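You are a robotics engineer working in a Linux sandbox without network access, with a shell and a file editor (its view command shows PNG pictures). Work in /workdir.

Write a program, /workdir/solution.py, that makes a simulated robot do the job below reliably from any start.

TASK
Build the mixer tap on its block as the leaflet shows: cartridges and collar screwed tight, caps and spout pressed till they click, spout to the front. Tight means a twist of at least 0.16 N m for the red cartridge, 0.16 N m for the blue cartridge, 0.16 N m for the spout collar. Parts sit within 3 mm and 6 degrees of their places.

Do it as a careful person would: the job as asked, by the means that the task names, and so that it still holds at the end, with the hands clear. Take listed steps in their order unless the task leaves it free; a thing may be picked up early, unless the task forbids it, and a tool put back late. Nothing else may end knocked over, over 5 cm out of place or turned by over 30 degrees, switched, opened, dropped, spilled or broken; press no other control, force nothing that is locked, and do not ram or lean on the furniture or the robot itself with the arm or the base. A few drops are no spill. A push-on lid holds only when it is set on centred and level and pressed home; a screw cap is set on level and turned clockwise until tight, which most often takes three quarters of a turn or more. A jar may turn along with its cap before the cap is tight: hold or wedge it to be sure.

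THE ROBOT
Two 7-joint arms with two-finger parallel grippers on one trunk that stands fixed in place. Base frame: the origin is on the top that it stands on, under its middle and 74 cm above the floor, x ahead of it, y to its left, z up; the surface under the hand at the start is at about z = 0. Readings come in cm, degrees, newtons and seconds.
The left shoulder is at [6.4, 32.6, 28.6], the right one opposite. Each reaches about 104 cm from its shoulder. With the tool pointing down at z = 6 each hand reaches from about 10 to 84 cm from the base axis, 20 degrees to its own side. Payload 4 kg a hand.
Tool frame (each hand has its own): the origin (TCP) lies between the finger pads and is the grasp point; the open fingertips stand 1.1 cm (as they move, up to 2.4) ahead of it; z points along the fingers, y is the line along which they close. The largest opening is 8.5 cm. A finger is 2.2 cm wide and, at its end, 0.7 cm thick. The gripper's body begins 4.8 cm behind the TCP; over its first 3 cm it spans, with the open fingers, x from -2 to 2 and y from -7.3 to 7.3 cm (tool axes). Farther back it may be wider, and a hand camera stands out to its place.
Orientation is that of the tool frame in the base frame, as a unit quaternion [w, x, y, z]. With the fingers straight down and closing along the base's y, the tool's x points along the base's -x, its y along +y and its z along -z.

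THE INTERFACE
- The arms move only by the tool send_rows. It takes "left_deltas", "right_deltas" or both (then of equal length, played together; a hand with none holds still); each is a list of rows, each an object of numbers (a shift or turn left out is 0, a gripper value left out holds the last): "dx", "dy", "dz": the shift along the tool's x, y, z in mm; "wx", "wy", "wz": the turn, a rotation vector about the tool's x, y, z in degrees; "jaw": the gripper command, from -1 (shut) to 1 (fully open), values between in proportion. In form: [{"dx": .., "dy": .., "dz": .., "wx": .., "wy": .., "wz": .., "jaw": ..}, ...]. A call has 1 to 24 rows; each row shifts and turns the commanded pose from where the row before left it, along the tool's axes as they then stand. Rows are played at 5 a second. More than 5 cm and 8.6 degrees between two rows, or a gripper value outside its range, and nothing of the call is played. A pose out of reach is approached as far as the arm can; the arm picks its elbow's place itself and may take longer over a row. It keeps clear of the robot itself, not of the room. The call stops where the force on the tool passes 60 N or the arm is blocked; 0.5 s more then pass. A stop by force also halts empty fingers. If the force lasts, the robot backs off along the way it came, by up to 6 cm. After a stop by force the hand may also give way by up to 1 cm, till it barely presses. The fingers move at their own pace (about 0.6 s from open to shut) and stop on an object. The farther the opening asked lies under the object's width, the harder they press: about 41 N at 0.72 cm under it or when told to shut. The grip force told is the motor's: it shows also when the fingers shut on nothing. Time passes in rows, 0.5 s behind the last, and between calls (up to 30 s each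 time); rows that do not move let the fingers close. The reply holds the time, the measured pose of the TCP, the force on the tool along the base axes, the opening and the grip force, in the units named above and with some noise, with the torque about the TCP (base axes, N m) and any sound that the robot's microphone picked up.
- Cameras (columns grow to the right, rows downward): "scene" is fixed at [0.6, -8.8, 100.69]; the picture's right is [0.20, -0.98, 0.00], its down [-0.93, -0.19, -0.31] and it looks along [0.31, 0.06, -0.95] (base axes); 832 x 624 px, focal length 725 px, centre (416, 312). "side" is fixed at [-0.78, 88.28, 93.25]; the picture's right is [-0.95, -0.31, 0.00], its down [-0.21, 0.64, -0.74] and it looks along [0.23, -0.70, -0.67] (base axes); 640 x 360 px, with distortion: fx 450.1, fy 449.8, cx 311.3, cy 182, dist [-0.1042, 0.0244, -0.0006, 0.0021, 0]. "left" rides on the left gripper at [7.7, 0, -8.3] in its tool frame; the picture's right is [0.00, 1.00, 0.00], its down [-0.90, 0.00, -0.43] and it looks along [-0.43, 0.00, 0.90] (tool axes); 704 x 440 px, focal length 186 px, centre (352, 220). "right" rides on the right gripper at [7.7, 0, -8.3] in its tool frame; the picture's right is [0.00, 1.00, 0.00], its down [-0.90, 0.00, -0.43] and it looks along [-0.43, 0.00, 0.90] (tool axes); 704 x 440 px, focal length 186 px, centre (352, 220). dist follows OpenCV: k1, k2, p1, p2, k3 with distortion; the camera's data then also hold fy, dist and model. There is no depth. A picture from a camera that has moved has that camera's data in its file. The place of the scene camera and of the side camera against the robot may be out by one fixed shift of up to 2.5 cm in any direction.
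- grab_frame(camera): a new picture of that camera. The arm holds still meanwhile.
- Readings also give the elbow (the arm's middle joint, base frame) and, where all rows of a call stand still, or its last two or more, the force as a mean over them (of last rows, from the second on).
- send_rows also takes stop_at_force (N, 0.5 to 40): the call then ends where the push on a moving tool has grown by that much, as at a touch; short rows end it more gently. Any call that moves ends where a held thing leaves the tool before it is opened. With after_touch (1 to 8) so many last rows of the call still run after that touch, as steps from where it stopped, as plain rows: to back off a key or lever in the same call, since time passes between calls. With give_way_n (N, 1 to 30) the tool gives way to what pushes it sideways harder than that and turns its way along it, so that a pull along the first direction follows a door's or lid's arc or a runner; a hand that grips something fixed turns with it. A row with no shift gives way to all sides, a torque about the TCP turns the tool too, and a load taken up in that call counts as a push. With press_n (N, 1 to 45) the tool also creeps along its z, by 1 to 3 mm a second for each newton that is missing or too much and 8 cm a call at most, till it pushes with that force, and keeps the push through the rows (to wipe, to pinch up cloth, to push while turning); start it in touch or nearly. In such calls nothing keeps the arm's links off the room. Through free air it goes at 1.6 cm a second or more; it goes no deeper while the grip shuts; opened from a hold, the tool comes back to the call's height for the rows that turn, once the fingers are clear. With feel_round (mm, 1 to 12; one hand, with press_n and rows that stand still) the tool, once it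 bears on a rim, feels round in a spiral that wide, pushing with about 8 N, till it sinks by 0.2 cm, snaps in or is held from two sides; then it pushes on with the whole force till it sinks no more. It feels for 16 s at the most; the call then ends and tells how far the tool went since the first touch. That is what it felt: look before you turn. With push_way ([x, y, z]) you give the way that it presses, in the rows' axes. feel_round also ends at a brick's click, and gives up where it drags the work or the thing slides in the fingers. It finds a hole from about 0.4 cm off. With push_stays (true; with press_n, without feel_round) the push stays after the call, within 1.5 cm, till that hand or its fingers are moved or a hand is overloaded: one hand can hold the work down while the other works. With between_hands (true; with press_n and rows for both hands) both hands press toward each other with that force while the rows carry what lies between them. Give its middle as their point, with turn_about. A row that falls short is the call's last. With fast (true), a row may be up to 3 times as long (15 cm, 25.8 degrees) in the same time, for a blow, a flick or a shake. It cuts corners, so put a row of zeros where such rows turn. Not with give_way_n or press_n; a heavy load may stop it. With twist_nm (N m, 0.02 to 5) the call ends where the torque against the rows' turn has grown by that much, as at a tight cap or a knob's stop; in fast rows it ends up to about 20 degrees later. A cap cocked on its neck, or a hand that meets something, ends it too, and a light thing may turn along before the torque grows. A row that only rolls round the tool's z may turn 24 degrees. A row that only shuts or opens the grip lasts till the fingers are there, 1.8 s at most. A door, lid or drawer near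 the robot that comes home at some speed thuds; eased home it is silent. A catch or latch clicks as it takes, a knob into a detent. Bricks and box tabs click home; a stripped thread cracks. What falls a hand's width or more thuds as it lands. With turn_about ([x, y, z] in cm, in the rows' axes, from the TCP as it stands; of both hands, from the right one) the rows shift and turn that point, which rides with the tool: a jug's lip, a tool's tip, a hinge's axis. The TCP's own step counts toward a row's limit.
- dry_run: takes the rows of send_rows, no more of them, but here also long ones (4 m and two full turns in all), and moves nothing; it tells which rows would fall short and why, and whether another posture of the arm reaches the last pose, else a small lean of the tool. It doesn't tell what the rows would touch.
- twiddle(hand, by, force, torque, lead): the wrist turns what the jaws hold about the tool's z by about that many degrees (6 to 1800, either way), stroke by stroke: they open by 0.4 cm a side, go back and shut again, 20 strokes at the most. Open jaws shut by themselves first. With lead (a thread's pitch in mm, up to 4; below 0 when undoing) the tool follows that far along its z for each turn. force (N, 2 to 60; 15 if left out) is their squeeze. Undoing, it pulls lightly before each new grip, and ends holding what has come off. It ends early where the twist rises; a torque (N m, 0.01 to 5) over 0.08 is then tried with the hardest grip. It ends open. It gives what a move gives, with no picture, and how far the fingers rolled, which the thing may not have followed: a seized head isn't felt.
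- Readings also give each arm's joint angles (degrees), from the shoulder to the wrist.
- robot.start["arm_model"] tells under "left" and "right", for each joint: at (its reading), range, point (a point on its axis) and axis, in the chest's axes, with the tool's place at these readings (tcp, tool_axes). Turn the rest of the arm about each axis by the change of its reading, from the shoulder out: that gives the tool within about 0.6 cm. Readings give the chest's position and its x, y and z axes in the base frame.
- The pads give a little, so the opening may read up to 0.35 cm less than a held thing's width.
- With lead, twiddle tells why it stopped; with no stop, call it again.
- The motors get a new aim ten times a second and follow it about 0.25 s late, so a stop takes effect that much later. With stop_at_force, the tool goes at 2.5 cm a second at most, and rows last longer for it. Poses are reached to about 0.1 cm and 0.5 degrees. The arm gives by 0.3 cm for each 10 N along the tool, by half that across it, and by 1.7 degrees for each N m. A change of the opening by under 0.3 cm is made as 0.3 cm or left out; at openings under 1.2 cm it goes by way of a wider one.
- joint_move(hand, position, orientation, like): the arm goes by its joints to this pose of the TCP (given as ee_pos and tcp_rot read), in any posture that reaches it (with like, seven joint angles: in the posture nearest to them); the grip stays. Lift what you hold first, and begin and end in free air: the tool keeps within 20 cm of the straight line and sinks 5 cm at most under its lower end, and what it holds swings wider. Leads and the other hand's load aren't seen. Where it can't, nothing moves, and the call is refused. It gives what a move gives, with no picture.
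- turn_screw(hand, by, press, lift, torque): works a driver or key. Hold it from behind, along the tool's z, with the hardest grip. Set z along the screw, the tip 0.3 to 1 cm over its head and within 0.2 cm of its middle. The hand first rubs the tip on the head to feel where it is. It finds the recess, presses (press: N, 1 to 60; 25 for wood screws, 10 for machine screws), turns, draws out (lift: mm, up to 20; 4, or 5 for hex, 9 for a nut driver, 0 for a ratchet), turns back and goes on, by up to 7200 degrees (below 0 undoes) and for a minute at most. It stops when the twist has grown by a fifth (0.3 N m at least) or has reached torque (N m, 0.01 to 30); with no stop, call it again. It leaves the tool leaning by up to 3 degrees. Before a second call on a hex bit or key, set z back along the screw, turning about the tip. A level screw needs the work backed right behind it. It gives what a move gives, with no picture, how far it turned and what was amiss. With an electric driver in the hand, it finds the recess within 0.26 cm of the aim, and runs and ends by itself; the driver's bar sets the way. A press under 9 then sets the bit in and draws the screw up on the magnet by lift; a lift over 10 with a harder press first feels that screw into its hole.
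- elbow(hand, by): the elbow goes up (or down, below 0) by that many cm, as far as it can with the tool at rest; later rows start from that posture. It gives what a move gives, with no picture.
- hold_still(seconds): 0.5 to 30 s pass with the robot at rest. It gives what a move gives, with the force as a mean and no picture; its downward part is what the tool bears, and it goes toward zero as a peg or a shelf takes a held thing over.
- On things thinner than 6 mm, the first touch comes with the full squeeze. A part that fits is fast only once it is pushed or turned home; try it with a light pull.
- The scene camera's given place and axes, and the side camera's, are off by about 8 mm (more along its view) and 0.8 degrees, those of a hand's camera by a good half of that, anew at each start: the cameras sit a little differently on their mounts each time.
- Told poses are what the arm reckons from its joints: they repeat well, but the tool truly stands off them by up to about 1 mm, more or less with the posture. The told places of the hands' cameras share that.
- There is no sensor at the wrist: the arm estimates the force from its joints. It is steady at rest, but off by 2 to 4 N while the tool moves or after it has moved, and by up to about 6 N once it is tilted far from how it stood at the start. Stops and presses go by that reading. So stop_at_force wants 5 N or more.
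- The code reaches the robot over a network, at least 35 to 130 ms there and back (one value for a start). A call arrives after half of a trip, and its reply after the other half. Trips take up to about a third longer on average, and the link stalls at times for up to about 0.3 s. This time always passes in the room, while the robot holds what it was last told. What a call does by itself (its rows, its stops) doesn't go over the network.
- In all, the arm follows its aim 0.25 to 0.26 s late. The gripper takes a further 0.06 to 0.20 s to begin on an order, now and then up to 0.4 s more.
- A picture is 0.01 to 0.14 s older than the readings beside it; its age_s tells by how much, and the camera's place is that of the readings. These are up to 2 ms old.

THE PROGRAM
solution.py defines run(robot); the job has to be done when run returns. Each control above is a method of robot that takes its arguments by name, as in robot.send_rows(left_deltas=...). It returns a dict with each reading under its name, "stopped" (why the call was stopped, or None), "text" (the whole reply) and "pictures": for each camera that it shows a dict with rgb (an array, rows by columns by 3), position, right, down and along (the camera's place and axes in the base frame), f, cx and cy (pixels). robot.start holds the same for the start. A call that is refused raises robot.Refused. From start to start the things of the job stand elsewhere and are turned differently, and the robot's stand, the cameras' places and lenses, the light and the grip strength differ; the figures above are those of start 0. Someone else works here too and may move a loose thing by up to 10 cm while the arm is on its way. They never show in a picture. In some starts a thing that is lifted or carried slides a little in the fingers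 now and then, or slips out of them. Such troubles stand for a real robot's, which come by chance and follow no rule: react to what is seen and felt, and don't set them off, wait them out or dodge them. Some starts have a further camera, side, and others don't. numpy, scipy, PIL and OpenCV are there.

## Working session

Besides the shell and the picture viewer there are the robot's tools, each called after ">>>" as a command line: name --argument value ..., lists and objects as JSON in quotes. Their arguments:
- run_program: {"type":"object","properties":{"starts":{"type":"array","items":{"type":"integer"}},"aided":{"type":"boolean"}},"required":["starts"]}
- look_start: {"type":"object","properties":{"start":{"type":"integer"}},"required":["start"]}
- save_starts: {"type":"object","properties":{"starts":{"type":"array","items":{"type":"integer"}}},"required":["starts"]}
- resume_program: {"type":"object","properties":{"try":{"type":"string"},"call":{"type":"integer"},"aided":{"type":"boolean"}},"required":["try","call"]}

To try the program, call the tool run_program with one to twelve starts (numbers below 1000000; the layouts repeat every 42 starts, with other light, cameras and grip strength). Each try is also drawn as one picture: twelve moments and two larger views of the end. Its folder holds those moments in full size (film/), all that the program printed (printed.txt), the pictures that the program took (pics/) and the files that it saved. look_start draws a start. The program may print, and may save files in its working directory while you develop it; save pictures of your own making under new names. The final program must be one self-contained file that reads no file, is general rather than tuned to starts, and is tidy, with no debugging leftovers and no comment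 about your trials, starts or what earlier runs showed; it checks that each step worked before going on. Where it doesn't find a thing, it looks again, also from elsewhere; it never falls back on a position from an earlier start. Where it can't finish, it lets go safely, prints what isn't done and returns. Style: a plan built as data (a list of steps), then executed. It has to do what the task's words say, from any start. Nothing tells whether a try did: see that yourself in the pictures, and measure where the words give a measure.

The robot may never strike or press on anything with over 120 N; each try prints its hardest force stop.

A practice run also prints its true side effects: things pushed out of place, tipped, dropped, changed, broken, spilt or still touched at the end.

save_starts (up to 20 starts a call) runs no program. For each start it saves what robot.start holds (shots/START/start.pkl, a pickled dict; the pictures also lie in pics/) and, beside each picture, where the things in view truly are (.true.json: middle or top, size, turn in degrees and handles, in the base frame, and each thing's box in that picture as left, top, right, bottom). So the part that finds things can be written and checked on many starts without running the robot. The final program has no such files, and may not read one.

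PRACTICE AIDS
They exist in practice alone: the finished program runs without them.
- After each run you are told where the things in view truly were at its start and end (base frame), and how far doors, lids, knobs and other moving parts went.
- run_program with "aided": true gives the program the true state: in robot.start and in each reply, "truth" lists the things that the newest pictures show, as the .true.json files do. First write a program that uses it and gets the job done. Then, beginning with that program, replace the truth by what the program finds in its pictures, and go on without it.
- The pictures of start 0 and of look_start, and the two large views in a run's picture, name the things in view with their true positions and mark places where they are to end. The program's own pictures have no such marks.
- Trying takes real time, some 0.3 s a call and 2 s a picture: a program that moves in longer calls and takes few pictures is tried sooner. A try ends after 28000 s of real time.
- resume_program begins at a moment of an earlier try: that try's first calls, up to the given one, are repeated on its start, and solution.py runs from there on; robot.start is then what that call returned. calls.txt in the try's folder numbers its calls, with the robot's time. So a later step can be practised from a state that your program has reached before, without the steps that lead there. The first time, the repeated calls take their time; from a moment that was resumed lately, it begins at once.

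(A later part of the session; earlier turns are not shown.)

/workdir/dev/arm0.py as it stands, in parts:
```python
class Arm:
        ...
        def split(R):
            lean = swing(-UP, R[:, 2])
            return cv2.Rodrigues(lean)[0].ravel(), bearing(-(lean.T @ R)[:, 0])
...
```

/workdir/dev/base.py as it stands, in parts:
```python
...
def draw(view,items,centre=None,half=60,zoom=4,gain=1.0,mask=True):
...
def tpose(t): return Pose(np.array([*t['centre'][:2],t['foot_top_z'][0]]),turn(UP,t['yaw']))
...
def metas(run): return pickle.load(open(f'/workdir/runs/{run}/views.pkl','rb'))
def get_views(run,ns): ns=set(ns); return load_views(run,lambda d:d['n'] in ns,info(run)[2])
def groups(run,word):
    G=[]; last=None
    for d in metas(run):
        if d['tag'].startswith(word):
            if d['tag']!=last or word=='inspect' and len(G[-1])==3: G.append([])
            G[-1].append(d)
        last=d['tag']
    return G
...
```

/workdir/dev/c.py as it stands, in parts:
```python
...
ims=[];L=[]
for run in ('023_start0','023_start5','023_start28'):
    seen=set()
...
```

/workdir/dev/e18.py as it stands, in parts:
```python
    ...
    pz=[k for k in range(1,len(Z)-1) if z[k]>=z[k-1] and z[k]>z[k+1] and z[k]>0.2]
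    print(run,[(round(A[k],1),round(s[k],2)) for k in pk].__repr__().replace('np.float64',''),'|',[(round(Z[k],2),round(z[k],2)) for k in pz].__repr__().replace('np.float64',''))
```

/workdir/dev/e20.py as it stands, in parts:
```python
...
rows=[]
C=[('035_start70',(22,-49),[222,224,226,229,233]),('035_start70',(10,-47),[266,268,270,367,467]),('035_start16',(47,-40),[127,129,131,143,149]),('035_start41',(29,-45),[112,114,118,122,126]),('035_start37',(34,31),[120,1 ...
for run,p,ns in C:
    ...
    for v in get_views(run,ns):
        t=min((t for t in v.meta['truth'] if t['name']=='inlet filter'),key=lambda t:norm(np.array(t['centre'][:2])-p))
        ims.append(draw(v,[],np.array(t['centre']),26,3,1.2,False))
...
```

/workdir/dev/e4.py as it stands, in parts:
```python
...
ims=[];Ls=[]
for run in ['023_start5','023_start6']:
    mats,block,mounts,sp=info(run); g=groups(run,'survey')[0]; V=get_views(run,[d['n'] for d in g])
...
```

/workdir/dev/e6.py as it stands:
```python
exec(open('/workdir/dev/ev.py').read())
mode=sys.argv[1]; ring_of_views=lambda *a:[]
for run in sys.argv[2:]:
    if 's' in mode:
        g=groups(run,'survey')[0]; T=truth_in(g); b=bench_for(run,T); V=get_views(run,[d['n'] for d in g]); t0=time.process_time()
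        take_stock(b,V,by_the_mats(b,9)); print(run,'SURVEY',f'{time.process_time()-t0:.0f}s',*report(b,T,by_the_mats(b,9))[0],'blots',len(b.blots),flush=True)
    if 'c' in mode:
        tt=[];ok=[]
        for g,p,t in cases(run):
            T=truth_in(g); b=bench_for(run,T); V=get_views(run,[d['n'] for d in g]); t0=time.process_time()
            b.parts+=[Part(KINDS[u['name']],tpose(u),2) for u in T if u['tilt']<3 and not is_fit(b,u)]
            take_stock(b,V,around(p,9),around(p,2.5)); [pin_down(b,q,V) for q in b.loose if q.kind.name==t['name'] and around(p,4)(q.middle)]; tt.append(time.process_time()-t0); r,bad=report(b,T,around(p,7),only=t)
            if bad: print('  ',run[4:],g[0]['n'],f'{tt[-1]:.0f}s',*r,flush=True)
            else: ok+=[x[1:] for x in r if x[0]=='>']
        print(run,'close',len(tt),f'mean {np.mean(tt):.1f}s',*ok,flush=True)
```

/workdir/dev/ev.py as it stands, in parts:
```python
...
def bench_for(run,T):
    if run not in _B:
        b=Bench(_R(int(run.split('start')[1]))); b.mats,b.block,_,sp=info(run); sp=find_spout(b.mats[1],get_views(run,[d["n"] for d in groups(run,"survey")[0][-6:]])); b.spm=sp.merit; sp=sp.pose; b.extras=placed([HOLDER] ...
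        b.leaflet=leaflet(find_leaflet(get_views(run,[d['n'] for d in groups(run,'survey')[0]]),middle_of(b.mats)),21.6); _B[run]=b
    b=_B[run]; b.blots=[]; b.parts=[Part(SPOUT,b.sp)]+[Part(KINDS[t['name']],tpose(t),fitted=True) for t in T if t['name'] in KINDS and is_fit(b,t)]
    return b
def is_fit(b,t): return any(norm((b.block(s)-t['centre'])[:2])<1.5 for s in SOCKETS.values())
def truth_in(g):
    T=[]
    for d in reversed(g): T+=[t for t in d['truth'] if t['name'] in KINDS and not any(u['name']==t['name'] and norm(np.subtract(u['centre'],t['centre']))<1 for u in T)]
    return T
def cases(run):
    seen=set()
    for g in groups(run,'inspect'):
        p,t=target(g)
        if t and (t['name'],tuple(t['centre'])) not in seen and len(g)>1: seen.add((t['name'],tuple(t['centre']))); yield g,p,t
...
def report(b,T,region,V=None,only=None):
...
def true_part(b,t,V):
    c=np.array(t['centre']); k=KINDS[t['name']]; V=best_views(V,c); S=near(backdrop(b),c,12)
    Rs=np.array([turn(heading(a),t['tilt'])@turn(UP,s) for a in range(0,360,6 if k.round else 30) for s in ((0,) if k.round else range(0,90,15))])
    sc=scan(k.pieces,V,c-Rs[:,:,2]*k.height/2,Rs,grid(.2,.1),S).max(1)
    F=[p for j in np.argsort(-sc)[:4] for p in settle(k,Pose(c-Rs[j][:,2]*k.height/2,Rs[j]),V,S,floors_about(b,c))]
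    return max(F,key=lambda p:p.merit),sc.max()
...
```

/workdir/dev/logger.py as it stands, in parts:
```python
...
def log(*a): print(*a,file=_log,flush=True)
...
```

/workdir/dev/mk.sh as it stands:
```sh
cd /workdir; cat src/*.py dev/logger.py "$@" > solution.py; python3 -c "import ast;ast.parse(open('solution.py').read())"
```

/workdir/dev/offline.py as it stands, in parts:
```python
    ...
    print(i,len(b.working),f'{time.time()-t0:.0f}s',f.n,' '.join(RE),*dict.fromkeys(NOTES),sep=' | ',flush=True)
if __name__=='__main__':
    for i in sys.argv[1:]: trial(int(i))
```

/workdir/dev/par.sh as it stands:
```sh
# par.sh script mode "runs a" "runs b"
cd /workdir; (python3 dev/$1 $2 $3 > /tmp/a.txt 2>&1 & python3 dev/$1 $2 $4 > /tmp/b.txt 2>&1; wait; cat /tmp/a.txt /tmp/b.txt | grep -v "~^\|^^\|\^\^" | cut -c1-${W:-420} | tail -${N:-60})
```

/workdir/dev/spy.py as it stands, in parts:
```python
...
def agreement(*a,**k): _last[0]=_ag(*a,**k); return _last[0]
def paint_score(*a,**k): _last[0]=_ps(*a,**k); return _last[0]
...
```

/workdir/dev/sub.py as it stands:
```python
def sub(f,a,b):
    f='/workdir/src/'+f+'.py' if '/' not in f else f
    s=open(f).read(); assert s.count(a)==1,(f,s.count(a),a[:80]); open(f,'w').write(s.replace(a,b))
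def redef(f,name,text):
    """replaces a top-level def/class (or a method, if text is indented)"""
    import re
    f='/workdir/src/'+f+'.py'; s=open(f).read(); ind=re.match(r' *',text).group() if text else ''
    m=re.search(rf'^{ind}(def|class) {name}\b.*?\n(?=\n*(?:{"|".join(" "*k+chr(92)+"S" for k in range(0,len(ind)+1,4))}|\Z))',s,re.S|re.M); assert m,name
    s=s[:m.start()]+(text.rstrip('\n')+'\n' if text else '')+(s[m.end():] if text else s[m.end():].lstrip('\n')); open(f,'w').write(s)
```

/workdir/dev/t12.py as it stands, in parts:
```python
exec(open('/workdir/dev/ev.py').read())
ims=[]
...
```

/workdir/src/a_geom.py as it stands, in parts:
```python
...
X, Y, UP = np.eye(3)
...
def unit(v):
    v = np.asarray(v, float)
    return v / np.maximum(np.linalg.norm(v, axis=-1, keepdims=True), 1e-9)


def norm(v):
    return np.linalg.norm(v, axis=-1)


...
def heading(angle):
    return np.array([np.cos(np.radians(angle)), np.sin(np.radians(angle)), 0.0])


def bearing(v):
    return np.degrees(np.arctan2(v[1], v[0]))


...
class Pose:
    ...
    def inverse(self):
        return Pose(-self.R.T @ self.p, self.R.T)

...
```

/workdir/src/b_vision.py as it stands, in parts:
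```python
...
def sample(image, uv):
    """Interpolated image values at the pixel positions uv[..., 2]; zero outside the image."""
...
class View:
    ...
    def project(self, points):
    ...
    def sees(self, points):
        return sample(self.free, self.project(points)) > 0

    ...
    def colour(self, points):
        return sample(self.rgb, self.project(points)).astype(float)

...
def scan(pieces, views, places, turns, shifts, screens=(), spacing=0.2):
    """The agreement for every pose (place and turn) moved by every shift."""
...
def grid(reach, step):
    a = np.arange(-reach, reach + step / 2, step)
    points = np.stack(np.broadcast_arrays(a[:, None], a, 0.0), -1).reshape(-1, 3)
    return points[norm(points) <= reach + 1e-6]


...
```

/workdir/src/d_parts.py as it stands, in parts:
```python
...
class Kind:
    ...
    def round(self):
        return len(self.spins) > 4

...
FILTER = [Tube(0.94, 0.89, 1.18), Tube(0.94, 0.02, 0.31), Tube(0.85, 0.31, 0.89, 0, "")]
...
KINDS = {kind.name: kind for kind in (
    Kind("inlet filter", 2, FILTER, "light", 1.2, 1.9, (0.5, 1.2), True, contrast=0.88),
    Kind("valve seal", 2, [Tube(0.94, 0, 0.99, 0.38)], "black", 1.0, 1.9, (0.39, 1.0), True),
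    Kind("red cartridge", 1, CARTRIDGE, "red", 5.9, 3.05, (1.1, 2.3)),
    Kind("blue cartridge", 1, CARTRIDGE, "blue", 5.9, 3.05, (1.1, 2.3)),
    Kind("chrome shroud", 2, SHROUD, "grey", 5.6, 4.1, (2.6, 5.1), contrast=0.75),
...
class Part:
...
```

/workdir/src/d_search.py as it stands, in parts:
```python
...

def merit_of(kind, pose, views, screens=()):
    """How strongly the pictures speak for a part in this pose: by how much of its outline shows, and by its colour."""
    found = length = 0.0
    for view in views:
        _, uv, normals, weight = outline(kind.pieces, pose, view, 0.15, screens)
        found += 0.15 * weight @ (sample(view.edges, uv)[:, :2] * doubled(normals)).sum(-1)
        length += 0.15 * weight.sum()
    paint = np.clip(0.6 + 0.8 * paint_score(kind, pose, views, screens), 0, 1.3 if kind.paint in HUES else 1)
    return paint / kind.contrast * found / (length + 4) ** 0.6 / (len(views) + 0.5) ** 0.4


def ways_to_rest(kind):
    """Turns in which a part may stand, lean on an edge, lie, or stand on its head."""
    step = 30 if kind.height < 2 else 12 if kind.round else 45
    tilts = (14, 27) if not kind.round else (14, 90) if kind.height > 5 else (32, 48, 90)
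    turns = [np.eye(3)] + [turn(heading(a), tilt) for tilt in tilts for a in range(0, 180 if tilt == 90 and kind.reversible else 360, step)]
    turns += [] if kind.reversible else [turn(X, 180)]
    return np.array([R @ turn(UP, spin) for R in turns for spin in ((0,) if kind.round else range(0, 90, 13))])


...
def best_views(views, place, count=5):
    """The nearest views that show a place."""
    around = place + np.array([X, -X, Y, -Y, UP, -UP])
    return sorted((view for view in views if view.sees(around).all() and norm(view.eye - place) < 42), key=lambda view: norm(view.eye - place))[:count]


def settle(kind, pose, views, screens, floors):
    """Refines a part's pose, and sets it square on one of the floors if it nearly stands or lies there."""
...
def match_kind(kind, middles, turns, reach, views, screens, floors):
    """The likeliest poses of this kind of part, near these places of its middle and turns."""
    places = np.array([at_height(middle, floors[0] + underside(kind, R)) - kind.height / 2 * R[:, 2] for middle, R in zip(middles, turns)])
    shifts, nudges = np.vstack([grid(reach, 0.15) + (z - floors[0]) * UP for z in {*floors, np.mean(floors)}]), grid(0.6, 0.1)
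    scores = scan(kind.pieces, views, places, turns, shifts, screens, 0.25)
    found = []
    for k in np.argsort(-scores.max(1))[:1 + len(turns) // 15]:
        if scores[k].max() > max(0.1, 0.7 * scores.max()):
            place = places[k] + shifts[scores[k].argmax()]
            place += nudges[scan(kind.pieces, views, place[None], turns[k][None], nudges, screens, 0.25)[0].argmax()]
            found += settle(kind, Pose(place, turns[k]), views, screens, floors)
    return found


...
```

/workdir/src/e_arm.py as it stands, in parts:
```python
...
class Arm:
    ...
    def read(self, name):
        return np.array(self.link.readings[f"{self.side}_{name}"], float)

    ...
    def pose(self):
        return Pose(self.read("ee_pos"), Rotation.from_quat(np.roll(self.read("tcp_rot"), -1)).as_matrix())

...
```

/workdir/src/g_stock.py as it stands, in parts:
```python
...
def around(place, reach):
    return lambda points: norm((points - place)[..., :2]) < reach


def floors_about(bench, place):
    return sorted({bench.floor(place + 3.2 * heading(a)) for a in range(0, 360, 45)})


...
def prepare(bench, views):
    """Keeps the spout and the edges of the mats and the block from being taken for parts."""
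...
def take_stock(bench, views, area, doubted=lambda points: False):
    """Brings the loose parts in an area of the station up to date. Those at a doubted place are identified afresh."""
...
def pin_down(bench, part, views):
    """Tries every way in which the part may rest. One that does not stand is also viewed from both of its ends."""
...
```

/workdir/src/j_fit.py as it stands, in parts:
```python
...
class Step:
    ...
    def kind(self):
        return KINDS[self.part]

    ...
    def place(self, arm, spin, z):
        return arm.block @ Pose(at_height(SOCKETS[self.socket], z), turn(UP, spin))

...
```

View /workdir/dev/out/a.png

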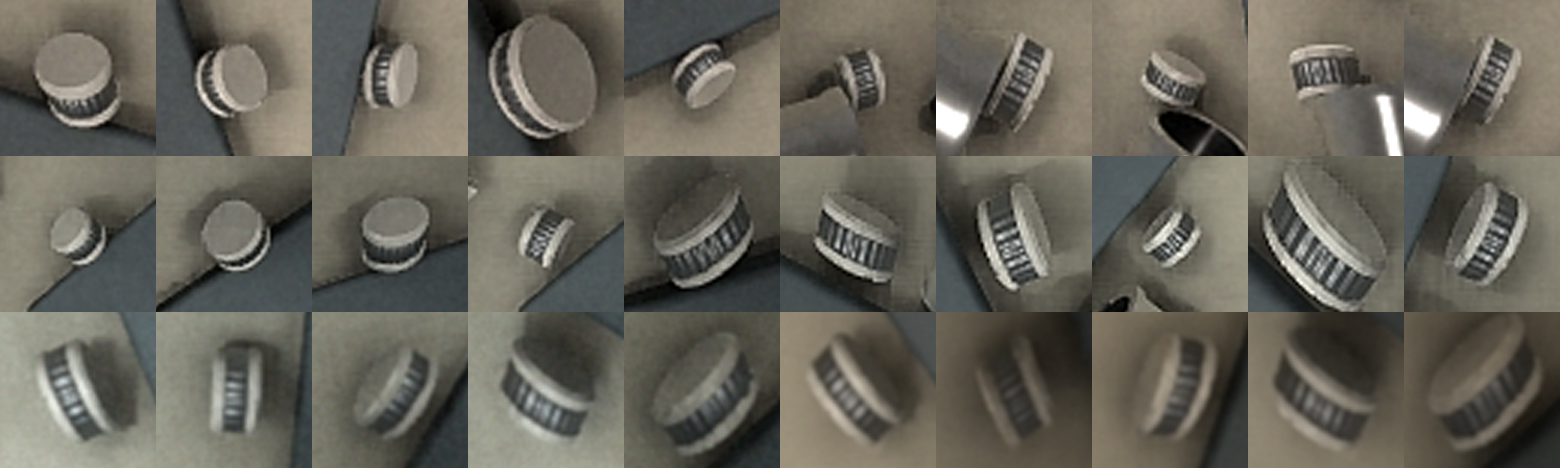

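```bash
cd /workdir && cat > dev/e21.py <<'E'
exec(open('/workdir/dev/ev.py').read())
C=[('035_start70',(22,-49),[222,224,226],[229,233]),('023_start28',(22,-49),[92,94,98],[]),('035_start70',(10,-47),[266,268,270],[]),('035_start70',(10,-47),[360,367,369],[]),('035_start70',(10,-47),[465,467,471],[]),
('035_start16',(47,-40),[127,129,131],[]),('035_start16',(48,-39),[143,145,147],[149,151]),('035_start41',(29,-45),[112,114,118],[122,126]),('035_start41',(29,-45),[148,152,156],[160,164]),('035_start37',(34,31),[120,122,124],[126,128]),('035_start56',(43,20),[113,115,117],[119,123]),
('023_start14',(43,20),[89,91,93],[]),('023_start6',(44,41),[94,96,98],[]),('034_start6',(44,41),[112,114,116],[118,122])]
def setup(run,p,ns,more):
    g=[d for d in metas(run) if d['n'] in ns]; T=truth_in(g); b=bench_for(run,T); V=get_views(run,ns); M=get_views(run,more)
    t=min((t for t in T if t['name']=='inlet filter'),key=lambda t:norm(np.array(t['centre'][:2])-p))
    b.parts+=[Part(KINDS[u['name']],tpose(u),2) for u in T if u['tilt']<3 and not is_fit(b,u)]
    return b,V,M,t,T,np.array([*map(float,g[0]['tag'].split()[1:]),2])
if __name__=='__main__' and 'e21' in sys.argv[0]:
  for run,p,ns,more in C:
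    b,V,M,t,T,p=setup(run,p,ns,more); ring_of_views=lambda *a:M
    take_stock(b,V,around(p,9),around(p,2.5)); r1=[x for x in report(b,T,around(p,7),only=t)[0] if x[0]=='>' or 'EXTRA' in x]
    [pin_down(b,q,V) for q in b.loose if q.kind.name==t['name'] and around(p,4)(q.middle)]; r=[x for x in report(b,T,around(p,7),only=t)[0] if x[0]=='>']
    b.parts=[q for q in b.parts if q.kind.name!=t['name']]
    q,s=true_part(b,t,V); c=np.array(t['centre'])
    print(run,ns[0],*r1,'|',*r,'| true',f'{q.merit:.2f} t{q.tilt:.0f}/{t["tilt"]} e{norm(q.middle-c):.2f} scan {s:.2f} paint {paint_score(q.kind,q.pose,V):.2f}',floors_about(b,c),flush=True)
E
python3 dev/e21.py 2>&1 | cut -c1-220 | tail -20
```

```text
035_start70 222 >inlfil*1.0 OFF(e0.32 t21/53) | >inlfil*1.0 OFF(e0.33 t17/53) | true 1.10 t57/53 e0.10 scan 0.31 paint 0.95 [0.0, 1.0]
023_start28 92 >inlfil*0.7 OFF(e0.27 t51/53) | >inlfil*0.7 | true 1.04 t57/53 e0.18 scan 0.25 paint 0.95 [0.0, 1.0]
035_start70 266 >inlfil*0.9 | >inlfil*0.9 | true 0.90 t90/90 e0.08 scan 0.29 paint 0.93 [0.0]
035_start70 360 >MISS(inlfil t90) | >MISS(inlfil t90) | true 0.97 t90/90 e0.09 scan 0.34 paint 0.90 [0.0]
035_start70 465 >inlfil*0.9 EXTRA(chrshr 1.0 t90 [  6. -50.]) | >inlfil*0.9 | true 0.89 t90/90 e0.08 scan 0.30 paint 0.91 [0.0]
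035_start16 127 >inlfil*0.9 OFF(e0.81 t0/50) | >inlfil*0.9 OFF(e0.81 t0/50) | true 0.90 t47/50 e0.08 scan 0.30 paint 0.95 [0.0, 1.0]
035_start16 143 >inlfil*0.7 OFF(e0.71 t89/90) | >inlfil*0.7 | true 1.11 t90/90 e0.09 scan 0.39 paint 0.92 [0.0, 1.0]
035_start41 112 >inlfil*1.2 | >inlfil*1.2 | true 1.19 t90/90 e0.08 scan 0.39 paint 0.94 [0.0, 1.0]
035_start41 148 >inlfil*1.2 | >inlfil*1.2 | true 1.15 t90/90 e0.07 scan 0.34 paint 0.93 [0.0, 1.0]
035_start37 120 >inlfil*1.3 | >inlfil*1.3 | true 1.26 t89/90 e0.10 scan 0.39 paint 0.91 [0.0, 1.0]
035_start56 113 >inlfil*1.3 | >inlfil*1.3 | true 1.32 t90/90 e0.05 scan 0.38 paint 0.93 [0.0, 1.0]
023_start14 89 >inlfil*1.3 | >inlfil*1.3 | true 1.32 t90/90 e0.14 scan 0.42 paint 0.93 [0.0, 1.0]
023_start6 94 >inlfil*1.2 | >inlfil*1.2 | true 1.26 t90/90 e0.19 scan 0.39 paint 0.93 [0.0, 1.0]
034_start6 112 >inlfil*1.2 | >inlfil*1.2 | true 1.18 t88/90 e0.20 scan 0.36 paint 0.90 [0.0, 1.0]
```

```bash
cd /workdir && cat > dev/e22.py <<'E'
exec(open('/workdir/dev/e21.py').read())
rows=[]
for run,p,ns,more in (C[0],C[6],C[7]):
    b,V,M,t,T,p=setup(run,p,ns,more); V=prepare(b,V+M)
    q,s=true_part(b,t,V); print(q.merit,[round(agreement(FILTER,q.pose,[v]),2) for v in V],[round(norm(v.eye-q.middle)) for v in V])
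    rows.append(np.hstack([draw(v,[(FILTER,q.pose)],q.middle,24,6,1.2,False) for v in V]))
cv2.imwrite('dev/out/a.png',np.vstack(rows))
E
python3 dev/e22.py | sed 's/np.float64//g'
```

```text
1.1747801010475019 [(0.38), (0.3), (0.44), (0.35), (0.46)] [18, 18, 23, 15, 21]
1.139972036898126 [(0.42), (0.28), (0.47), (0.29), (0.38)] [22, 19, 21, 16, 16]
1.1767609685945872 [(0.38), (0.41), (0.41), (0.24), (0.45)] [19, 17, 20, 15, 19]
```

View /workdir/dev/out/a.png

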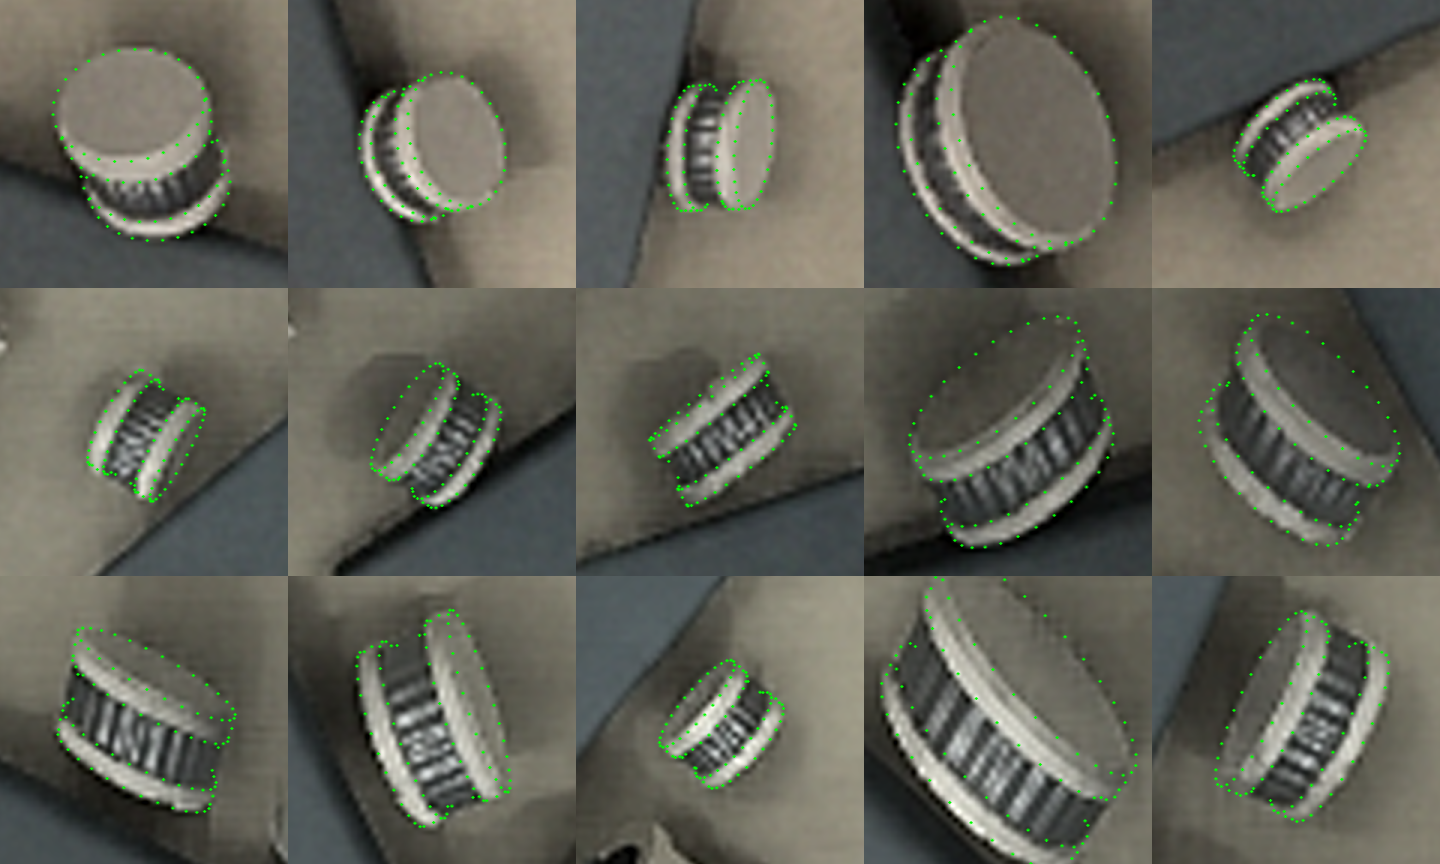

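```bash
cd /workdir && cp -r src /tmp/src_a && cat > /tmp/p.py <<'E'
exec(open('/workdir/dev/sub.py').read())
sub('d_search','''def merit_of(''','''def mesh_score(pose, views):
    """From -1 to 1: how clearly a filter's mesh shows darker than the rims on either side of it."""
    total, count = 0.0, 3.0
    for view in views:
        eye = unit(pose.inverse()(view.eye))
        ways = np.array([heading(bearing(eye) + a) for a in range(-60, 61, 10)])
        points = pose(0.93 * ways[:, None] + np.outer((0.16, 1.04, 0.5, 0.7), UP))
        light, weight = np.log(view.colour(points) + 14).mean(-1), ways @ eye * view.sees(points).all(1)
        total += weight @ np.clip((light[:, :2].min(1) - light[:, 2:].mean(1)) / 0.15, -1, 1)
        count += weight.sum()
    return total / count


def merit_of(''')
sub('d_search','''    return paint / kind.contrast * found''','''    if kind.pieces is FILTER:
        paint *= 0.9 + 0.6 * mesh_score(pose, views)
    return paint / kind.contrast * found''')
sub('/workdir/dev/e21.py',"paint {paint_score(q.kind,q.pose,V):.2f}","mesh {mesh_score(q.pose,V):.2f}")
E
python3 /tmp/p.py; cat > dev/e23.py <<'E'
exec(open('/workdir/dev/ev.py').read())
for run in sorted(os.listdir('data')):
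    out=[]
    g=groups(run,'survey')[0]; V=get_views(run,[d['n'] for d in g]); k=KINDS['inlet filter']
    J=[(t,best_views(V,np.array(t['centre'])),'s') for t in truth_in(g) if t['name']==k.name and t['tilt']<3]
    J+=[(t,get_views(run,[d['n'] for d in g]),'c') for g,p,t in cases(run) if t['name']==k.name and t['tilt']<3][:2]
    for t,W,w in J:
        q=max(settle(k,tpose(t),W,[],[round(t['foot_top_z'][0])]),key=lambda p:p.merit); out.append(f'{w}{q.merit:.1f}/{mesh_score(q.pose,W):.2f}')
    print(run[4:],*out,end=' | ',flush=True)
E
(python3 dev/e23.py > /tmp/b.txt 2>&1 & python3 dev/e21.py 2>&1 | cut -c1-220 | tail -20; wait; tail -c 2500 /tmp/b.txt)
```

```text
035_start70 222 >inlfil*1.1 OFF(e0.32 t21/53) | >inlfil*1.1 OFF(e0.18 t28/53) | true 1.58 t57/53 e0.10 scan 0.31 mesh 0.89 [0.0, 1.0]
023_start28 92 >inlfil*0.7 OFF(e0.19 t29/53) | >inlfil*0.7 | true 1.49 t57/53 e0.18 scan 0.25 mesh 0.88 [0.0, 1.0]
035_start70 266 >inlfil*1.3 | >inlfil*1.3 | true 1.28 t90/90 e0.08 scan 0.29 mesh 0.85 [0.0]
035_start70 360 >MISS(inlfil t90) | >MISS(inlfil t90) | true 1.40 t90/90 e0.09 scan 0.34 mesh 0.90 [0.0]
035_start70 465 >inlfil*1.2 EXTRA(chrshr 1.0 t90 [  6. -50.]) | >inlfil*1.2 | true 1.25 t90/90 e0.08 scan 0.30 mesh 0.83 [0.0]
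035_start16 127 >inlfil*0.8 | >inlfil*0.8 | true 1.23 t53/50 e0.14 scan 0.30 mesh 0.79 [0.0, 1.0]
035_start16 143 >inlfil*0.7 OFF(e0.71 t89/90) | >inlfil*0.7 | true 1.61 t90/90 e0.09 scan 0.39 mesh 0.91 [0.0, 1.0]
035_start41 112 >inlfil*1.7 | >inlfil*1.7 | true 1.71 t90/90 e0.08 scan 0.39 mesh 0.91 [0.0, 1.0]
035_start41 148 >inlfil*1.7 | >inlfil*1.7 | true 1.65 t90/90 e0.07 scan 0.34 mesh 0.89 [0.0, 1.0]
035_start37 120 >inlfil*1.8 | >inlfil*1.8 | true 1.81 t89/90 e0.10 scan 0.39 mesh 0.90 [0.0, 1.0]
035_start56 113 >inlfil*1.9 | >inlfil*1.9 | true 1.90 t90/90 e0.05 scan 0.38 mesh 0.91 [0.0, 1.0]
023_start14 89 >inlfil*1.9 | >inlfil*1.9 | true 1.90 t90/90 e0.14 scan 0.42 mesh 0.91 [0.0, 1.0]
023_start6 94 >inlfil*1.8 | >inlfil*1.8 | true 1.82 t90/90 e0.19 scan 0.39 mesh 0.91 [0.0, 1.0]
034_start6 112 >inlfil*1.7 | >inlfil*1.7 | true 1.71 t88/90 e0.20 scan 0.36 mesh 0.91 [0.0, 1.0]
start0 s1.1/0.04 s1.1/-0.39 c1.7/0.27 c1.9/0.42 | start1 s1.7/0.59 s1.9/0.58 c1.8/0.51 c1.6/0.31 | start14 s1.1/-0.33 c1.9/0.52 c1.5/-0.02 | start28 s1.5/0.38 c1.7/0.54 c1.3/0.05 | start5 s1.9/0.32 s1.5/0.19 c2.1/0.53 c1.7/0.25 | start6 s1.5/0.05 c1.3/-0.15 c1.7/0.36 | start3 s2.0/0.54 s1.3/-0.42 c1.5/-0.09 c1.8/0.09 | start40 s2.0/0.59 s1.6/-0.04 c2.2/0.64 c1.7/0.07 | start1 s1.8/0.75 s1.9/0.56 c1.7/0.50 c1.6/0.27 | start35 s2.3/0.77 s1.8/0.45 c2.2/0.61 c1.5/0.33 | start45 s1.8/0.36 s1.4/-0.40 c1.2/-0.37 c1.5/0.05 | start6 s1.0/-0.49 c1.8/0.14 c1.7/0.28 | start7 s1.6/0.39 s1.1/-0.21 c1.2/-0.32 c1.8/0.63 | start9 s1.7/0.36 s1.7/0.25 c1.6/0.28 c1.7/0.46 | start2 s1.8/0.37 s1.8/0.31 c2.1/0.66 c2.0/0.35 | start9 s1.5/0.20 s1.6/0.28 c1.6/0.14 c1.2/-0.11 | start2 s1.9/0.41 s1.8/0.32 c2.1/0.56 c1.5/0.02 | start9 s1.8/0.51 s1.4/0.06 c1.7/0.35 c1.5/0.15 | start2 s1.7/0.26 s1.6/0.10 c2.2/0.56 c2.0/0.70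 | start9 s2.0/0.61 s1.5/0.09 c1.5/0.11 c1.4/0.08 | start1 s1.9/0.76 s1.8/0.56 c1.8/0.53 c1.6/0.33 | start15 s1.8/0.68 s1.5/-0.13 c1.8/0.03 c1.6/0.17 | start45 s1.8/0.55 s1.4/-0.40 c1.2/-0.39 c1.5/-0.00 | start6 s1.4/-0.01 c1.6/-0.09 c1.4/0.23 | start7 s1.4/0.16 s1.3/-0.14 c1.3/-0.29 c1.8/0.64 | start9 s1.5/0.30 s1.4/0.06 c1.5/0.11 c1.7/0.36 | start16 s1.9/0.55 c1.4/-0.11 c1.6/0.25 | start22 s1.3/0.02 s1.6/-0.27 c1.2/-0.48 c1.8/0.33 | start23 s2.0/0.47 s1.8/0.48 c2.0/0.48 c1.6/0.11 | start37 s1.9/0.26 c2.1/0.72 | start41 s1.2/-0.25 c1.6/0.01 | start47 s2.1/0.58 s1.6/0.01 c2.1/0.43 c1.7/0.01 | start56 s1.8/0.63 c1.9/0.62 c1.8/0.76 | start70 s1.8/0.59 c1.3/-0.05 c1.3/0.06 | 
```

```bash
cd /workdir && cat > /tmp/p.py <<'E'
exec(open('/workdir/dev/sub.py').read())
redef('d_search','mesh_score','''def mesh_bonus(pose, views, shifts):
    """For each shift of a filter, a factor that rises above 1 where its mesh clearly shows darker than the rims beside it."""
    total, count = 0.0, 2.0
    for view in views:
        eye = unit(pose.inverse()(view.eye))
        ways = np.array([heading(bearing(eye) + a) for a in range(-60, 61, 15)])
        points = pose(0.93 * ways[:, None] + np.outer((0.16, 0.6, 1.04), UP))
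        moves, weight = view.project(pose.p + shifts) - view.project(pose.p), ways @ eye * view.sees(points).all(1)
        low, mesh, high = np.log(sample(view.rgb, view.project(points) + moves[:, None, None])[..., 1] + 14.0).T
        total += weight @ np.clip((np.minimum(low, high) - mesh) / 0.15, -1, 1)
        count += weight.sum()
    return np.maximum(total / count + 0.6, 1)
''')
sub('d_search','paint *= 0.9 + 0.6 * mesh_score(pose, views)','paint *= mesh_bonus(pose, views, grid(0, 1)).item()')
sub('d_search','''    scores = scan(kind.pieces, views, places, turns, shifts, screens, 0.25)
    found = []
''','''    scores, found = rated(places, turns, shifts), []
''')
sub('d_search','''near these places of its middle and turns."""
''','''near these places of its middle and turns."""
    def rated(places, turns, shifts):
        bonus = [mesh_bonus(Pose(p, R), views, shifts) ** 2 for p, R in zip(places, turns)] if kind.pieces is FILTER else 1
        return scan(kind.pieces, views, places, turns, shifts, screens, 0.25) * bonus

''')
sub('d_search','nudges[scan(kind.pieces, views, place[None], turns[k][None], nudges, screens, 0.25)[0].argmax()]','nudges[rated(place[None], turns[k][None], nudges).argmax()]')
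sub('d_search','step = 30 if kind.height < 2 else','step = 15 if kind.pieces is FILTER else 30 if kind.height < 2 else')
sub('/workdir/dev/e21.py',"mesh {mesh_score(q.pose,V):.2f}","{time.process_time():.0f}s")
E
python3 /tmp/p.py; python3 dev/e21.py 2>&1 | cut -c1-220 | tail -20
```

```text
035_start70 222 >inlfil*1.6 | >inlfil*1.6 | true 1.64 t57/53 e0.12 scan 0.31 9s [0.0, 1.0]
023_start28 92 >inlfil*1.5 | >inlfil*1.5 | true 1.56 t57/53 e0.18 scan 0.25 16s [0.0, 1.0]
035_start70 266 >inlfil*1.3 | >inlfil*1.3 | true 1.29 t90/90 e0.08 scan 0.29 23s [0.0]
035_start70 360 >inlfil*1.3 | >inlfil*1.3 | true 1.43 t90/90 e0.09 scan 0.34 28s [0.0]
035_start70 465 >inlfil*1.2 EXTRA(chrshr 1.0 t90 [  6. -50.]) | >inlfil*1.2 | true 1.26 t90/90 e0.08 scan 0.30 33s [0.0]
035_start16 127 >inlfil*1.2 | >inlfil*1.2 | true 1.27 t53/50 e0.14 scan 0.30 38s [0.0, 1.0]
035_start16 143 >inlfil*1.6 | >inlfil*1.6 | true 1.68 t90/90 e0.09 scan 0.39 40s [0.0, 1.0]
035_start41 112 >inlfil*1.8 | >inlfil*1.8 | true 1.79 t90/90 e0.08 scan 0.39 55s [0.0, 1.0]
035_start41 148 >inlfil*1.7 | >inlfil*1.7 | true 1.74 t90/90 e0.07 scan 0.34 63s [0.0, 1.0]
035_start37 120 >inlfil*1.9 | >inlfil*1.9 | true 1.87 t89/90 e0.10 scan 0.39 73s [0.0, 1.0]
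035_start56 113 >inlfil*2.0 | >inlfil*2.0 | true 1.97 t90/90 e0.05 scan 0.38 78s [0.0, 1.0]
023_start14 89 >inlfil*2.0 | >inlfil*2.0 | true 1.99 t90/90 e0.14 scan 0.42 83s [0.0, 1.0]
023_start6 94 >inlfil*1.9 | >inlfil*1.9 | true 1.90 t90/90 e0.19 scan 0.39 88s [0.0, 1.0]
034_start6 112 >inlfil*1.8 | >inlfil*1.8 | true 1.77 t88/90 e0.21 scan 0.36 93s [0.0, 1.0]
```

```bash
cd /workdir && W=330 timeout 560 sh dev/par.sh e6.py s "035_start70 035_start16 035_start37 035_start41 035_start22" "035_start56 034_start6 034_start45 034_start15 035_start23"
```

```text
035_start70 SURVEY 41s inlfil1.6 valsea*1.0 chrshr1.1 crohan1.1 MISS(inlfil t53) valsea*1.2 chrshr*1.2 crohan1.4 sposea*1.6 OFF(e0.27 t39/37) spobus1.7 redcar2.3 redcap1.0 blucar2.3 blucap1.7 spocol1.6 blots 6
035_start16 SURVEY 20s inlfil1.4 valsea0.8 chrshr1.6 crohan1.4 inlfil*1.3 valsea1.6 chrshr1.9 crohan0.8 sposea*1.4 spobus2.0 redcar2.4 redcap1.7 blucar2.1 blucap1.8 spocol1.5 blots 2
035_start37 SURVEY 38s inlfil*1.7 OFF(e0.19 t82/90) valsea1.3 chrshr*1.4 crohan1.3 inlfil1.8 valsea*1.3 chrshr1.8 crohan*0.8 sposea2.5 spobus*1.0 redcar2.2 redcap1.6 blucar2.2 blucap1.6 spocol1.6 blots 6
035_start41 SURVEY 39s inlfil1.6 valsea*1.0 chrshr*1.4 crohan*1.0 OFF(e0.30 t18/21) inlfil*1.7 valsea1.5 chrshr*1.4 crohan1.0 sposea2.2 spobus*1.3 redcar2.6 redcap1.9 blucar2.2 blucap1.8 spocol1.6 blots 2
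035_start22 SURVEY 20s inlfil1.4 valsea1.3 MISS(chrshr t90) crohan1.2 inlfil2.1 valsea1.5 chrshr1.6 crohan*1.0 sposea1.8 spobus1.6 redcar2.2 redcap1.8 blucar2.3 blucap1.7 spocol1.7 EXTRA(chrshr 1.4 t90 [12.  6.]) blots 6
035_start56 SURVEY 12s inlfil*1.6 OFF(e0.20 t81/90) valsea1.4 chrshr1.9 crohan1.3 inlfil1.9 valsea*1.0 chrshr1.9 crohan1.5 sposea2.6 spobus*0.8 OFF(e1.15 t90/90) redcar2.5 redcap1.9 blucar*1.3 blucap1.7 spocol1.7 blots 1
034_start6 SURVEY 25s inlfil*1.1 valsea0.8 OFF(e0.13 t35/0) chrshr1.2 crohan1.3 inlfil1.3 valsea*0.8 OFF(e0.48 t89/90) chrshr1.7 crohan0.8 OFF(e0.44 t9/0) sposea2.2 spobus2.0 redcar2.5 redcap1.2 OFF(e0.23 t34/0) blucar*1.3 blucap1.5 spocol1.4 blots 1
034_start45 SURVEY 22s inlfil1.4 valsea1.1 chrshr1.5 crohan1.3 inlfil2.1 valsea1.4 chrshr1.8 MISS(crohan t0) sposea*1.8 spobus1.6 redcar*1.4 redcap1.3 blucar1.7 blucap1.6 spocol1.3 EXTRA(crohan 1.0 t35 [ 32. -20.]) blots 6
034_start15 SURVEY 23s inlfil1.6 valsea1.7 chrshr2.0 crohan1.4 inlfil1.9 valsea0.9 MISS(chrshr t90) crohan*0.8 sposea2.1 spobus*1.1 redcar2.3 redcap2.1 blucar2.2 blucap1.8 OFF(e0.27 t0/0) spocol1.4 EXTRA(chrshr 1.5 t90 [ 17. -48.]) blots 1
035_start23 SURVEY 21s inlfil1.8 valsea1.6 chrshr*1.5 crohan*1.0 inlfil1.2 valsea1.4 chrshr1.5 crohan1.3 sposea2.3 spobus2.0 redcar2.4 redcap1.8 blucar2.1 blucap1.9 spocol1.5 blots 1
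```

```bash
cd /workdir && grep -n "take cross\|TROUBLE\|REARR\|SET DOWN" runs/035_start16/log.txt | cut -c1-220 | sed -n 1,40p; cat dev/n.sh dev/d.sh dev/keep.sh
```

```text
157:TROUBLE in take : the fingers did not shut on the inlet filter
172:REARRANGE inlet filter
183:SET DOWN inlet filter
277:TROUBLE in drop_in : the valve seal does not go into the bore
280:SET DOWN valve seal
474:REARRANGE blue cartridge
484:SET DOWN blue cartridge
662:take cross handle left [40.55 13.57  1.9 ] tilt 0 tool 0 hold [0.   0.   2.59] cost 0.2 | true [40.6, 13.6, 1.9] tilt 0 yaw -104.0 z [1.0, 2.8]
666:563 pic take cross handle 618_left.png
700:REARRANGE cross handle
701:take cross handle right [ 17.7  -36.63   1.9 ] tilt 0 tool 30 hold [0.41 0.   3.01] cost 2.4 | true [17.7, -36.6, 1.9] tilt 0 yaw -125.0 z [1.0, 2.8]
706:593 pic take cross handle 649_right.png
712:TROUBLE in take : the fingers did not shut on the cross handle
723:REARRANGE cross handle
724:take cross handle right [ 18.23 -36.59   1.9 ] tilt 0 tool 30 hold [0.41 0.   3.01] cost 2.4 | true [18.2, -36.6, 1.9] tilt 0 yaw -126.0 z [1.0, 2.8]
729:610 pic take cross handle 667_right.png
735:TROUBLE in take : the fingers did not shut on the cross handle
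746:REARRANGE cross handle
747:take cross handle right [ 18.25 -37.17   1.9 ] tilt 0 tool 30 hold [-0.41  0.    3.01] cost 2.6 | true [18.2, -37.2, 1.9] tilt 0 yaw -125.0 z [1.0, 2.8]
752:627 pic take cross handle 684_right.png
757:SET DOWN cross handle
777:take cross handle left [38.31 15.38  1.9 ] tilt 0 tool 0 hold [0.   0.   2.59] cost 0.2 | true [38.4, 15.3, 1.9] tilt 0 yaw -43.0 z [1.0, 2.8]
781:652 pic take cross handle 710_left.png
862:REARRANGE blue index cap
873:SET DOWN blue index cap
937:REARRANGE spout seal
948:SET DOWN spout seal
# only the steps with something notable
cd /workdir; W=${W:-600} sh dev/d.sh "$@" | grep -v "^[a-z]* [a-z]* [0-9]*:; take [lr] \(p[0-9]* \)\?c[0-9.]*; \(bore 0.[3-9][0-9]*; \|low [0-9.]*; \)OK z[0-9.]*; $" | sed 's/SET DOWN [a-z]* [a-z]*/SD/g;s/REARRANGE [a-z]* [a-z]*/RE/g;s/socket True/sock/g;s/FITTED spout None socket \[[^]]*\]//' | grep -v "^[a-z]* [a-z]* [0-9]*:; \(RE; take [lr] [tp0-9 ]*c[0-9.]*; SD; \)*take [lr] \(p[0-9]* \)\?c[0-9.]*; \(sock [^;]*; \)\?\(bore 0.[3-9][0-9]*; \|low [0-9.]*; \)OK z[0-9.]*; $"
# compact summary, one line per step
cd /workdir; for r in "$@"; do echo "== $r"; grep -v "^[0-9]* pic" runs/$r/log.txt | grep "^[^0-9]\|REFUSED\|thud\|crack" | grep -v "sighted\|lined up\|pressed top True" | awk '!/^stock/ || /MISS|OFF|EXTRA/' | python3 -c "
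import sys,re
out=''
for l in sys.stdin:
    l=l.strip()
    if l.startswith('stock'): l='stock '+l.split()[1]+' '+' '.join(re.findall(r'(?:\S+ OFF|MISS|EXTRA)\([^)]*\)',l))
    l=re.sub(r'^STEP (\S+ )?(\S+) (\S+) t (\d+).*',r'\n\2 \3 \4:',l); l=re.sub(r'^STEP (\S+) \S+ (\S+) (\S+) t (\d+).*',r'\n\2 \3 \4:',l)
    l=re.sub(r'^take .* (l|r)(?:eft|ight) \[.*?\] tilt (\d+) tool (\d+).*? cost (\S+).*',r'take \1 t\2 p\3 c\4',l).replace(' t0','').replace(' p0','')
    if l.startswith('true in hand'):
        v=[float(x) for x in re.findall(r'-?\d+\.?\d*',l)]
        if len(v)==4 and max(map(abs,v[:3]))<.13 and min(v[3],180-v[3])<3: continue
        l='HAND '+str(v)
    m=re.match(r'FITTED.*\[(.*), (.*), (.*)\] tilt (\d+) yaw \S+ z .* socket \[(.*)\]',l)
    if m:
        s=[float(x) for x in m[5].split()]; e=((float(m[1])-s[0])**2+(float(m[2])-s[1])**2)**.5
        l=f'OK z{m[3]}'+(f' TILT {m[4]}' if 2<int(m[4])<178 else '')+(f' e{e:.2f}' if e>.17 else '')
    m=re.match(r'lowered to (\S+) asked',l)
    if m: l='low '+m[1]
    l=re.sub(r'TROUBLE in \w* ?: ','!! ',l).replace('in bore True','bore'); l=re.sub(' +',' ',l)
    out+=l+'; '
print(out)
" | cut -c1-${W:-420}; done
cd /workdir; for r in "$@"; do mkdir -p data/$r; cp -l runs/$r/pics/*t.png runs/$r/pics/*scene.png data/$r/ 2>/dev/null; done; du -sh data
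```

```bash
cd /workdir && sed -n '707,711p;730,734p;753,756p' runs/035_start16/log.txt | cut -c1-170; grep -h "^take cross" runs/03[45]*/log.txt | grep -v "tool 0 " | cut -c1-130; grep -B9 "stayed on the rim" runs/035_start70/log.txt | cut -c1-140
```

```text
  sighted [ 0.05 -0.04] 0.24
594 r send_ {'stop_at_force': 7} t 1206.8 [18.81, -36.47, 3.79] F [1.5, 1.1, -1.4] Tz -0.02 o 4.68 0 
595 r send_  t 1208.3 [18.72, -36.51, 4.12] F [-1.5, -1.2, 6.3] Tz 0.08 o 2.4 2 
596 r send_  t 1209.2 [18.73, -36.51, 4.11] F [-1.3, -1.1, 6.4] Tz 0.07 o 2.4 2 
597 r send_  t 1211.2 [18.76, -36.51, 4.16] F [0.6, 1.4, -1.5] Tz 0.04 o 4.6 0 
  sighted [-0.02 -0.03] 0.24
611 r send_ {'stop_at_force': 7} t 1251.0 [18.38, -37.73, 3.9] F [0.9, 2.0, -0.1] Tz -0.06 o 4.6 0 
612 r send_  t 1252.2 [18.34, -37.7, 4.07] F [-1.4, 2.3, 5.1] Tz -0.15 o 2.56 1 
613 r send_  t 1253.0 [18.35, -37.74, 4.07] F [-0.7, 1.4, 5.6] Tz -0.13 o 2.56 2 
614 r send_  t 1254.7 [18.34, -37.74, 4.09] F [0.0, 0.7, 0.5] Tz -0.2 o 4.64 0 
  sighted [0.07 0.  ] 0.25
628 r send_ {'stop_at_force': 7} t 1294.8 [18.45, -38.3, 3.72] F [1.7, 2.1, -0.7] Tz -0.01 o 4.64 0 
629 r send_  t 1296.4 [18.39, -38.1, 3.97] F [1.8, 4.5, 5.9] Tz -0.21 o 3.24 30 
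630 r send_  t 1298.0 [18.48, -38.32, 8.23] F [0.2, 1.5, -1.7] Tz -0.37 o 3.24 30 
take cross handle right [ 48.06 -28.3    1.15] tilt 13 tool 13 hold [0.   0.   3.04] cost 1.5 | true [48.1, -28.3, 1.2] tilt 13 ya
take cross handle right [ 49.06 -33.13   1.19] tilt 13 tool 13 hold [0.   0.   3.04] cost 1.5 | true [49.0, -33.1, 1.2] tilt 12 ya
take cross handle left [ 15.08 -25.96   1.9 ] tilt 0 tool 20 hold [ 0.28 -0.    2.78] cost 1.4 | true [15.0, -26.0, 1.9] tilt 0 ya
take cross handle right [ 17.7  -36.63   1.9 ] tilt 0 tool 30 hold [0.41 0.   3.01] cost 2.4 | true [17.7, -36.6, 1.9] tilt 0 yaw 
take cross handle right [ 18.23 -36.59   1.9 ] tilt 0 tool 30 hold [0.41 0.   3.01] cost 2.4 | true [18.2, -36.6, 1.9] tilt 0 yaw 
take cross handle right [ 18.25 -37.17   1.9 ] tilt 0 tool 30 hold [-0.41  0.    3.01] cost 2.6 | true [18.2, -37.2, 1.9] tilt 0 y
take cross handle right [ 44.28 -25.86   1.56] tilt 24 tool 17 hold [0.14 0.   2.59] cost 1.5 | true [44.3, -25.9, 1.6] tilt 24 ya
take cross handle right [ 39.19 -36.33   1.9 ] tilt 0 tool 10 hold [ 0.14 -0.    2.79] cost 1.0 | true [39.1, -36.3, 1.9] tilt 0 y
take cross handle left [48.83 19.08  1.47] tilt 22 tool 22 hold [0.   0.   2.79] cost 1.3 | true [48.9, 19.1, 1.5] tilt 23 yaw 162
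take cross handle right [ 49.64 -40.64   1.69] tilt 27 tool 19 hold [-0.14 -0.    2.79] cost 1.5 | true [49.6, -40.6, 1.7] tilt 29
take cross handle right [18.21 14.38  1.4 ] tilt 22 tool 14 hold [ 0.14 -0.    2.59] cost 1.2 | true [18.2, 14.5, 1.5] tilt 22 yaw
99 l send_  t 213.1 [29.87, -0.36, 10.42] F [-0.7, 0.1, 0.5] Tz 0.14 o 1.87 28 
100 l send_  t 213.9 [29.76, -0.38, 10.26] F [-0.1, 1.3, 0.8] Tz 0.15 o 1.87 27 
101 l send_  t 214.6 [29.8, -0.39, 10.16] F [-1.0, 1.1, 0.2] Tz 0.19 o 1.87 27 
102 l send_  t 215.4 [29.8, -0.39, 10.15] F [-1.0, 1.1, 0.2] Tz 0.18 o 1.87 27 
103 l send_  t 216.1 [29.8, -0.43, 10.0] F [-0.3, 0.5, 1.0] Tz 0.18 o 1.87 28 
104 l send_  t 216.9 [29.81, -0.42, 9.89] F [0.5, 0.6, 1.1] Tz 0.22 o 1.87 27 
105 l send_  t 217.7 [29.82, -0.43, 9.91] F [0.5, 0.6, 1.0] Tz 0.21 o 1.87 28 
106 l send_  t 218.6 [29.8, -0.42, 9.8] F [0.3, -0.4, 1.6] Tz 0.23 o 2.76 0 
107 l send_  t 219.8 [29.8, -0.4, 9.88] F [-1.6, -0.9, 1.3] Tz 0.24 o 1.87 28 
TROUBLE in drop_in : the inlet filter has stayed on the rim
```

```bash
cd /workdir && sh dev/mk.sh dev/spy.py && rm -rf data/023_start0 data/023_start1 data/023_start5 data/024* data/030* data/031* data/033* && df -h . | tail -1
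```

```text
/dev/vda        252G  7.0G   75G   9% /
```

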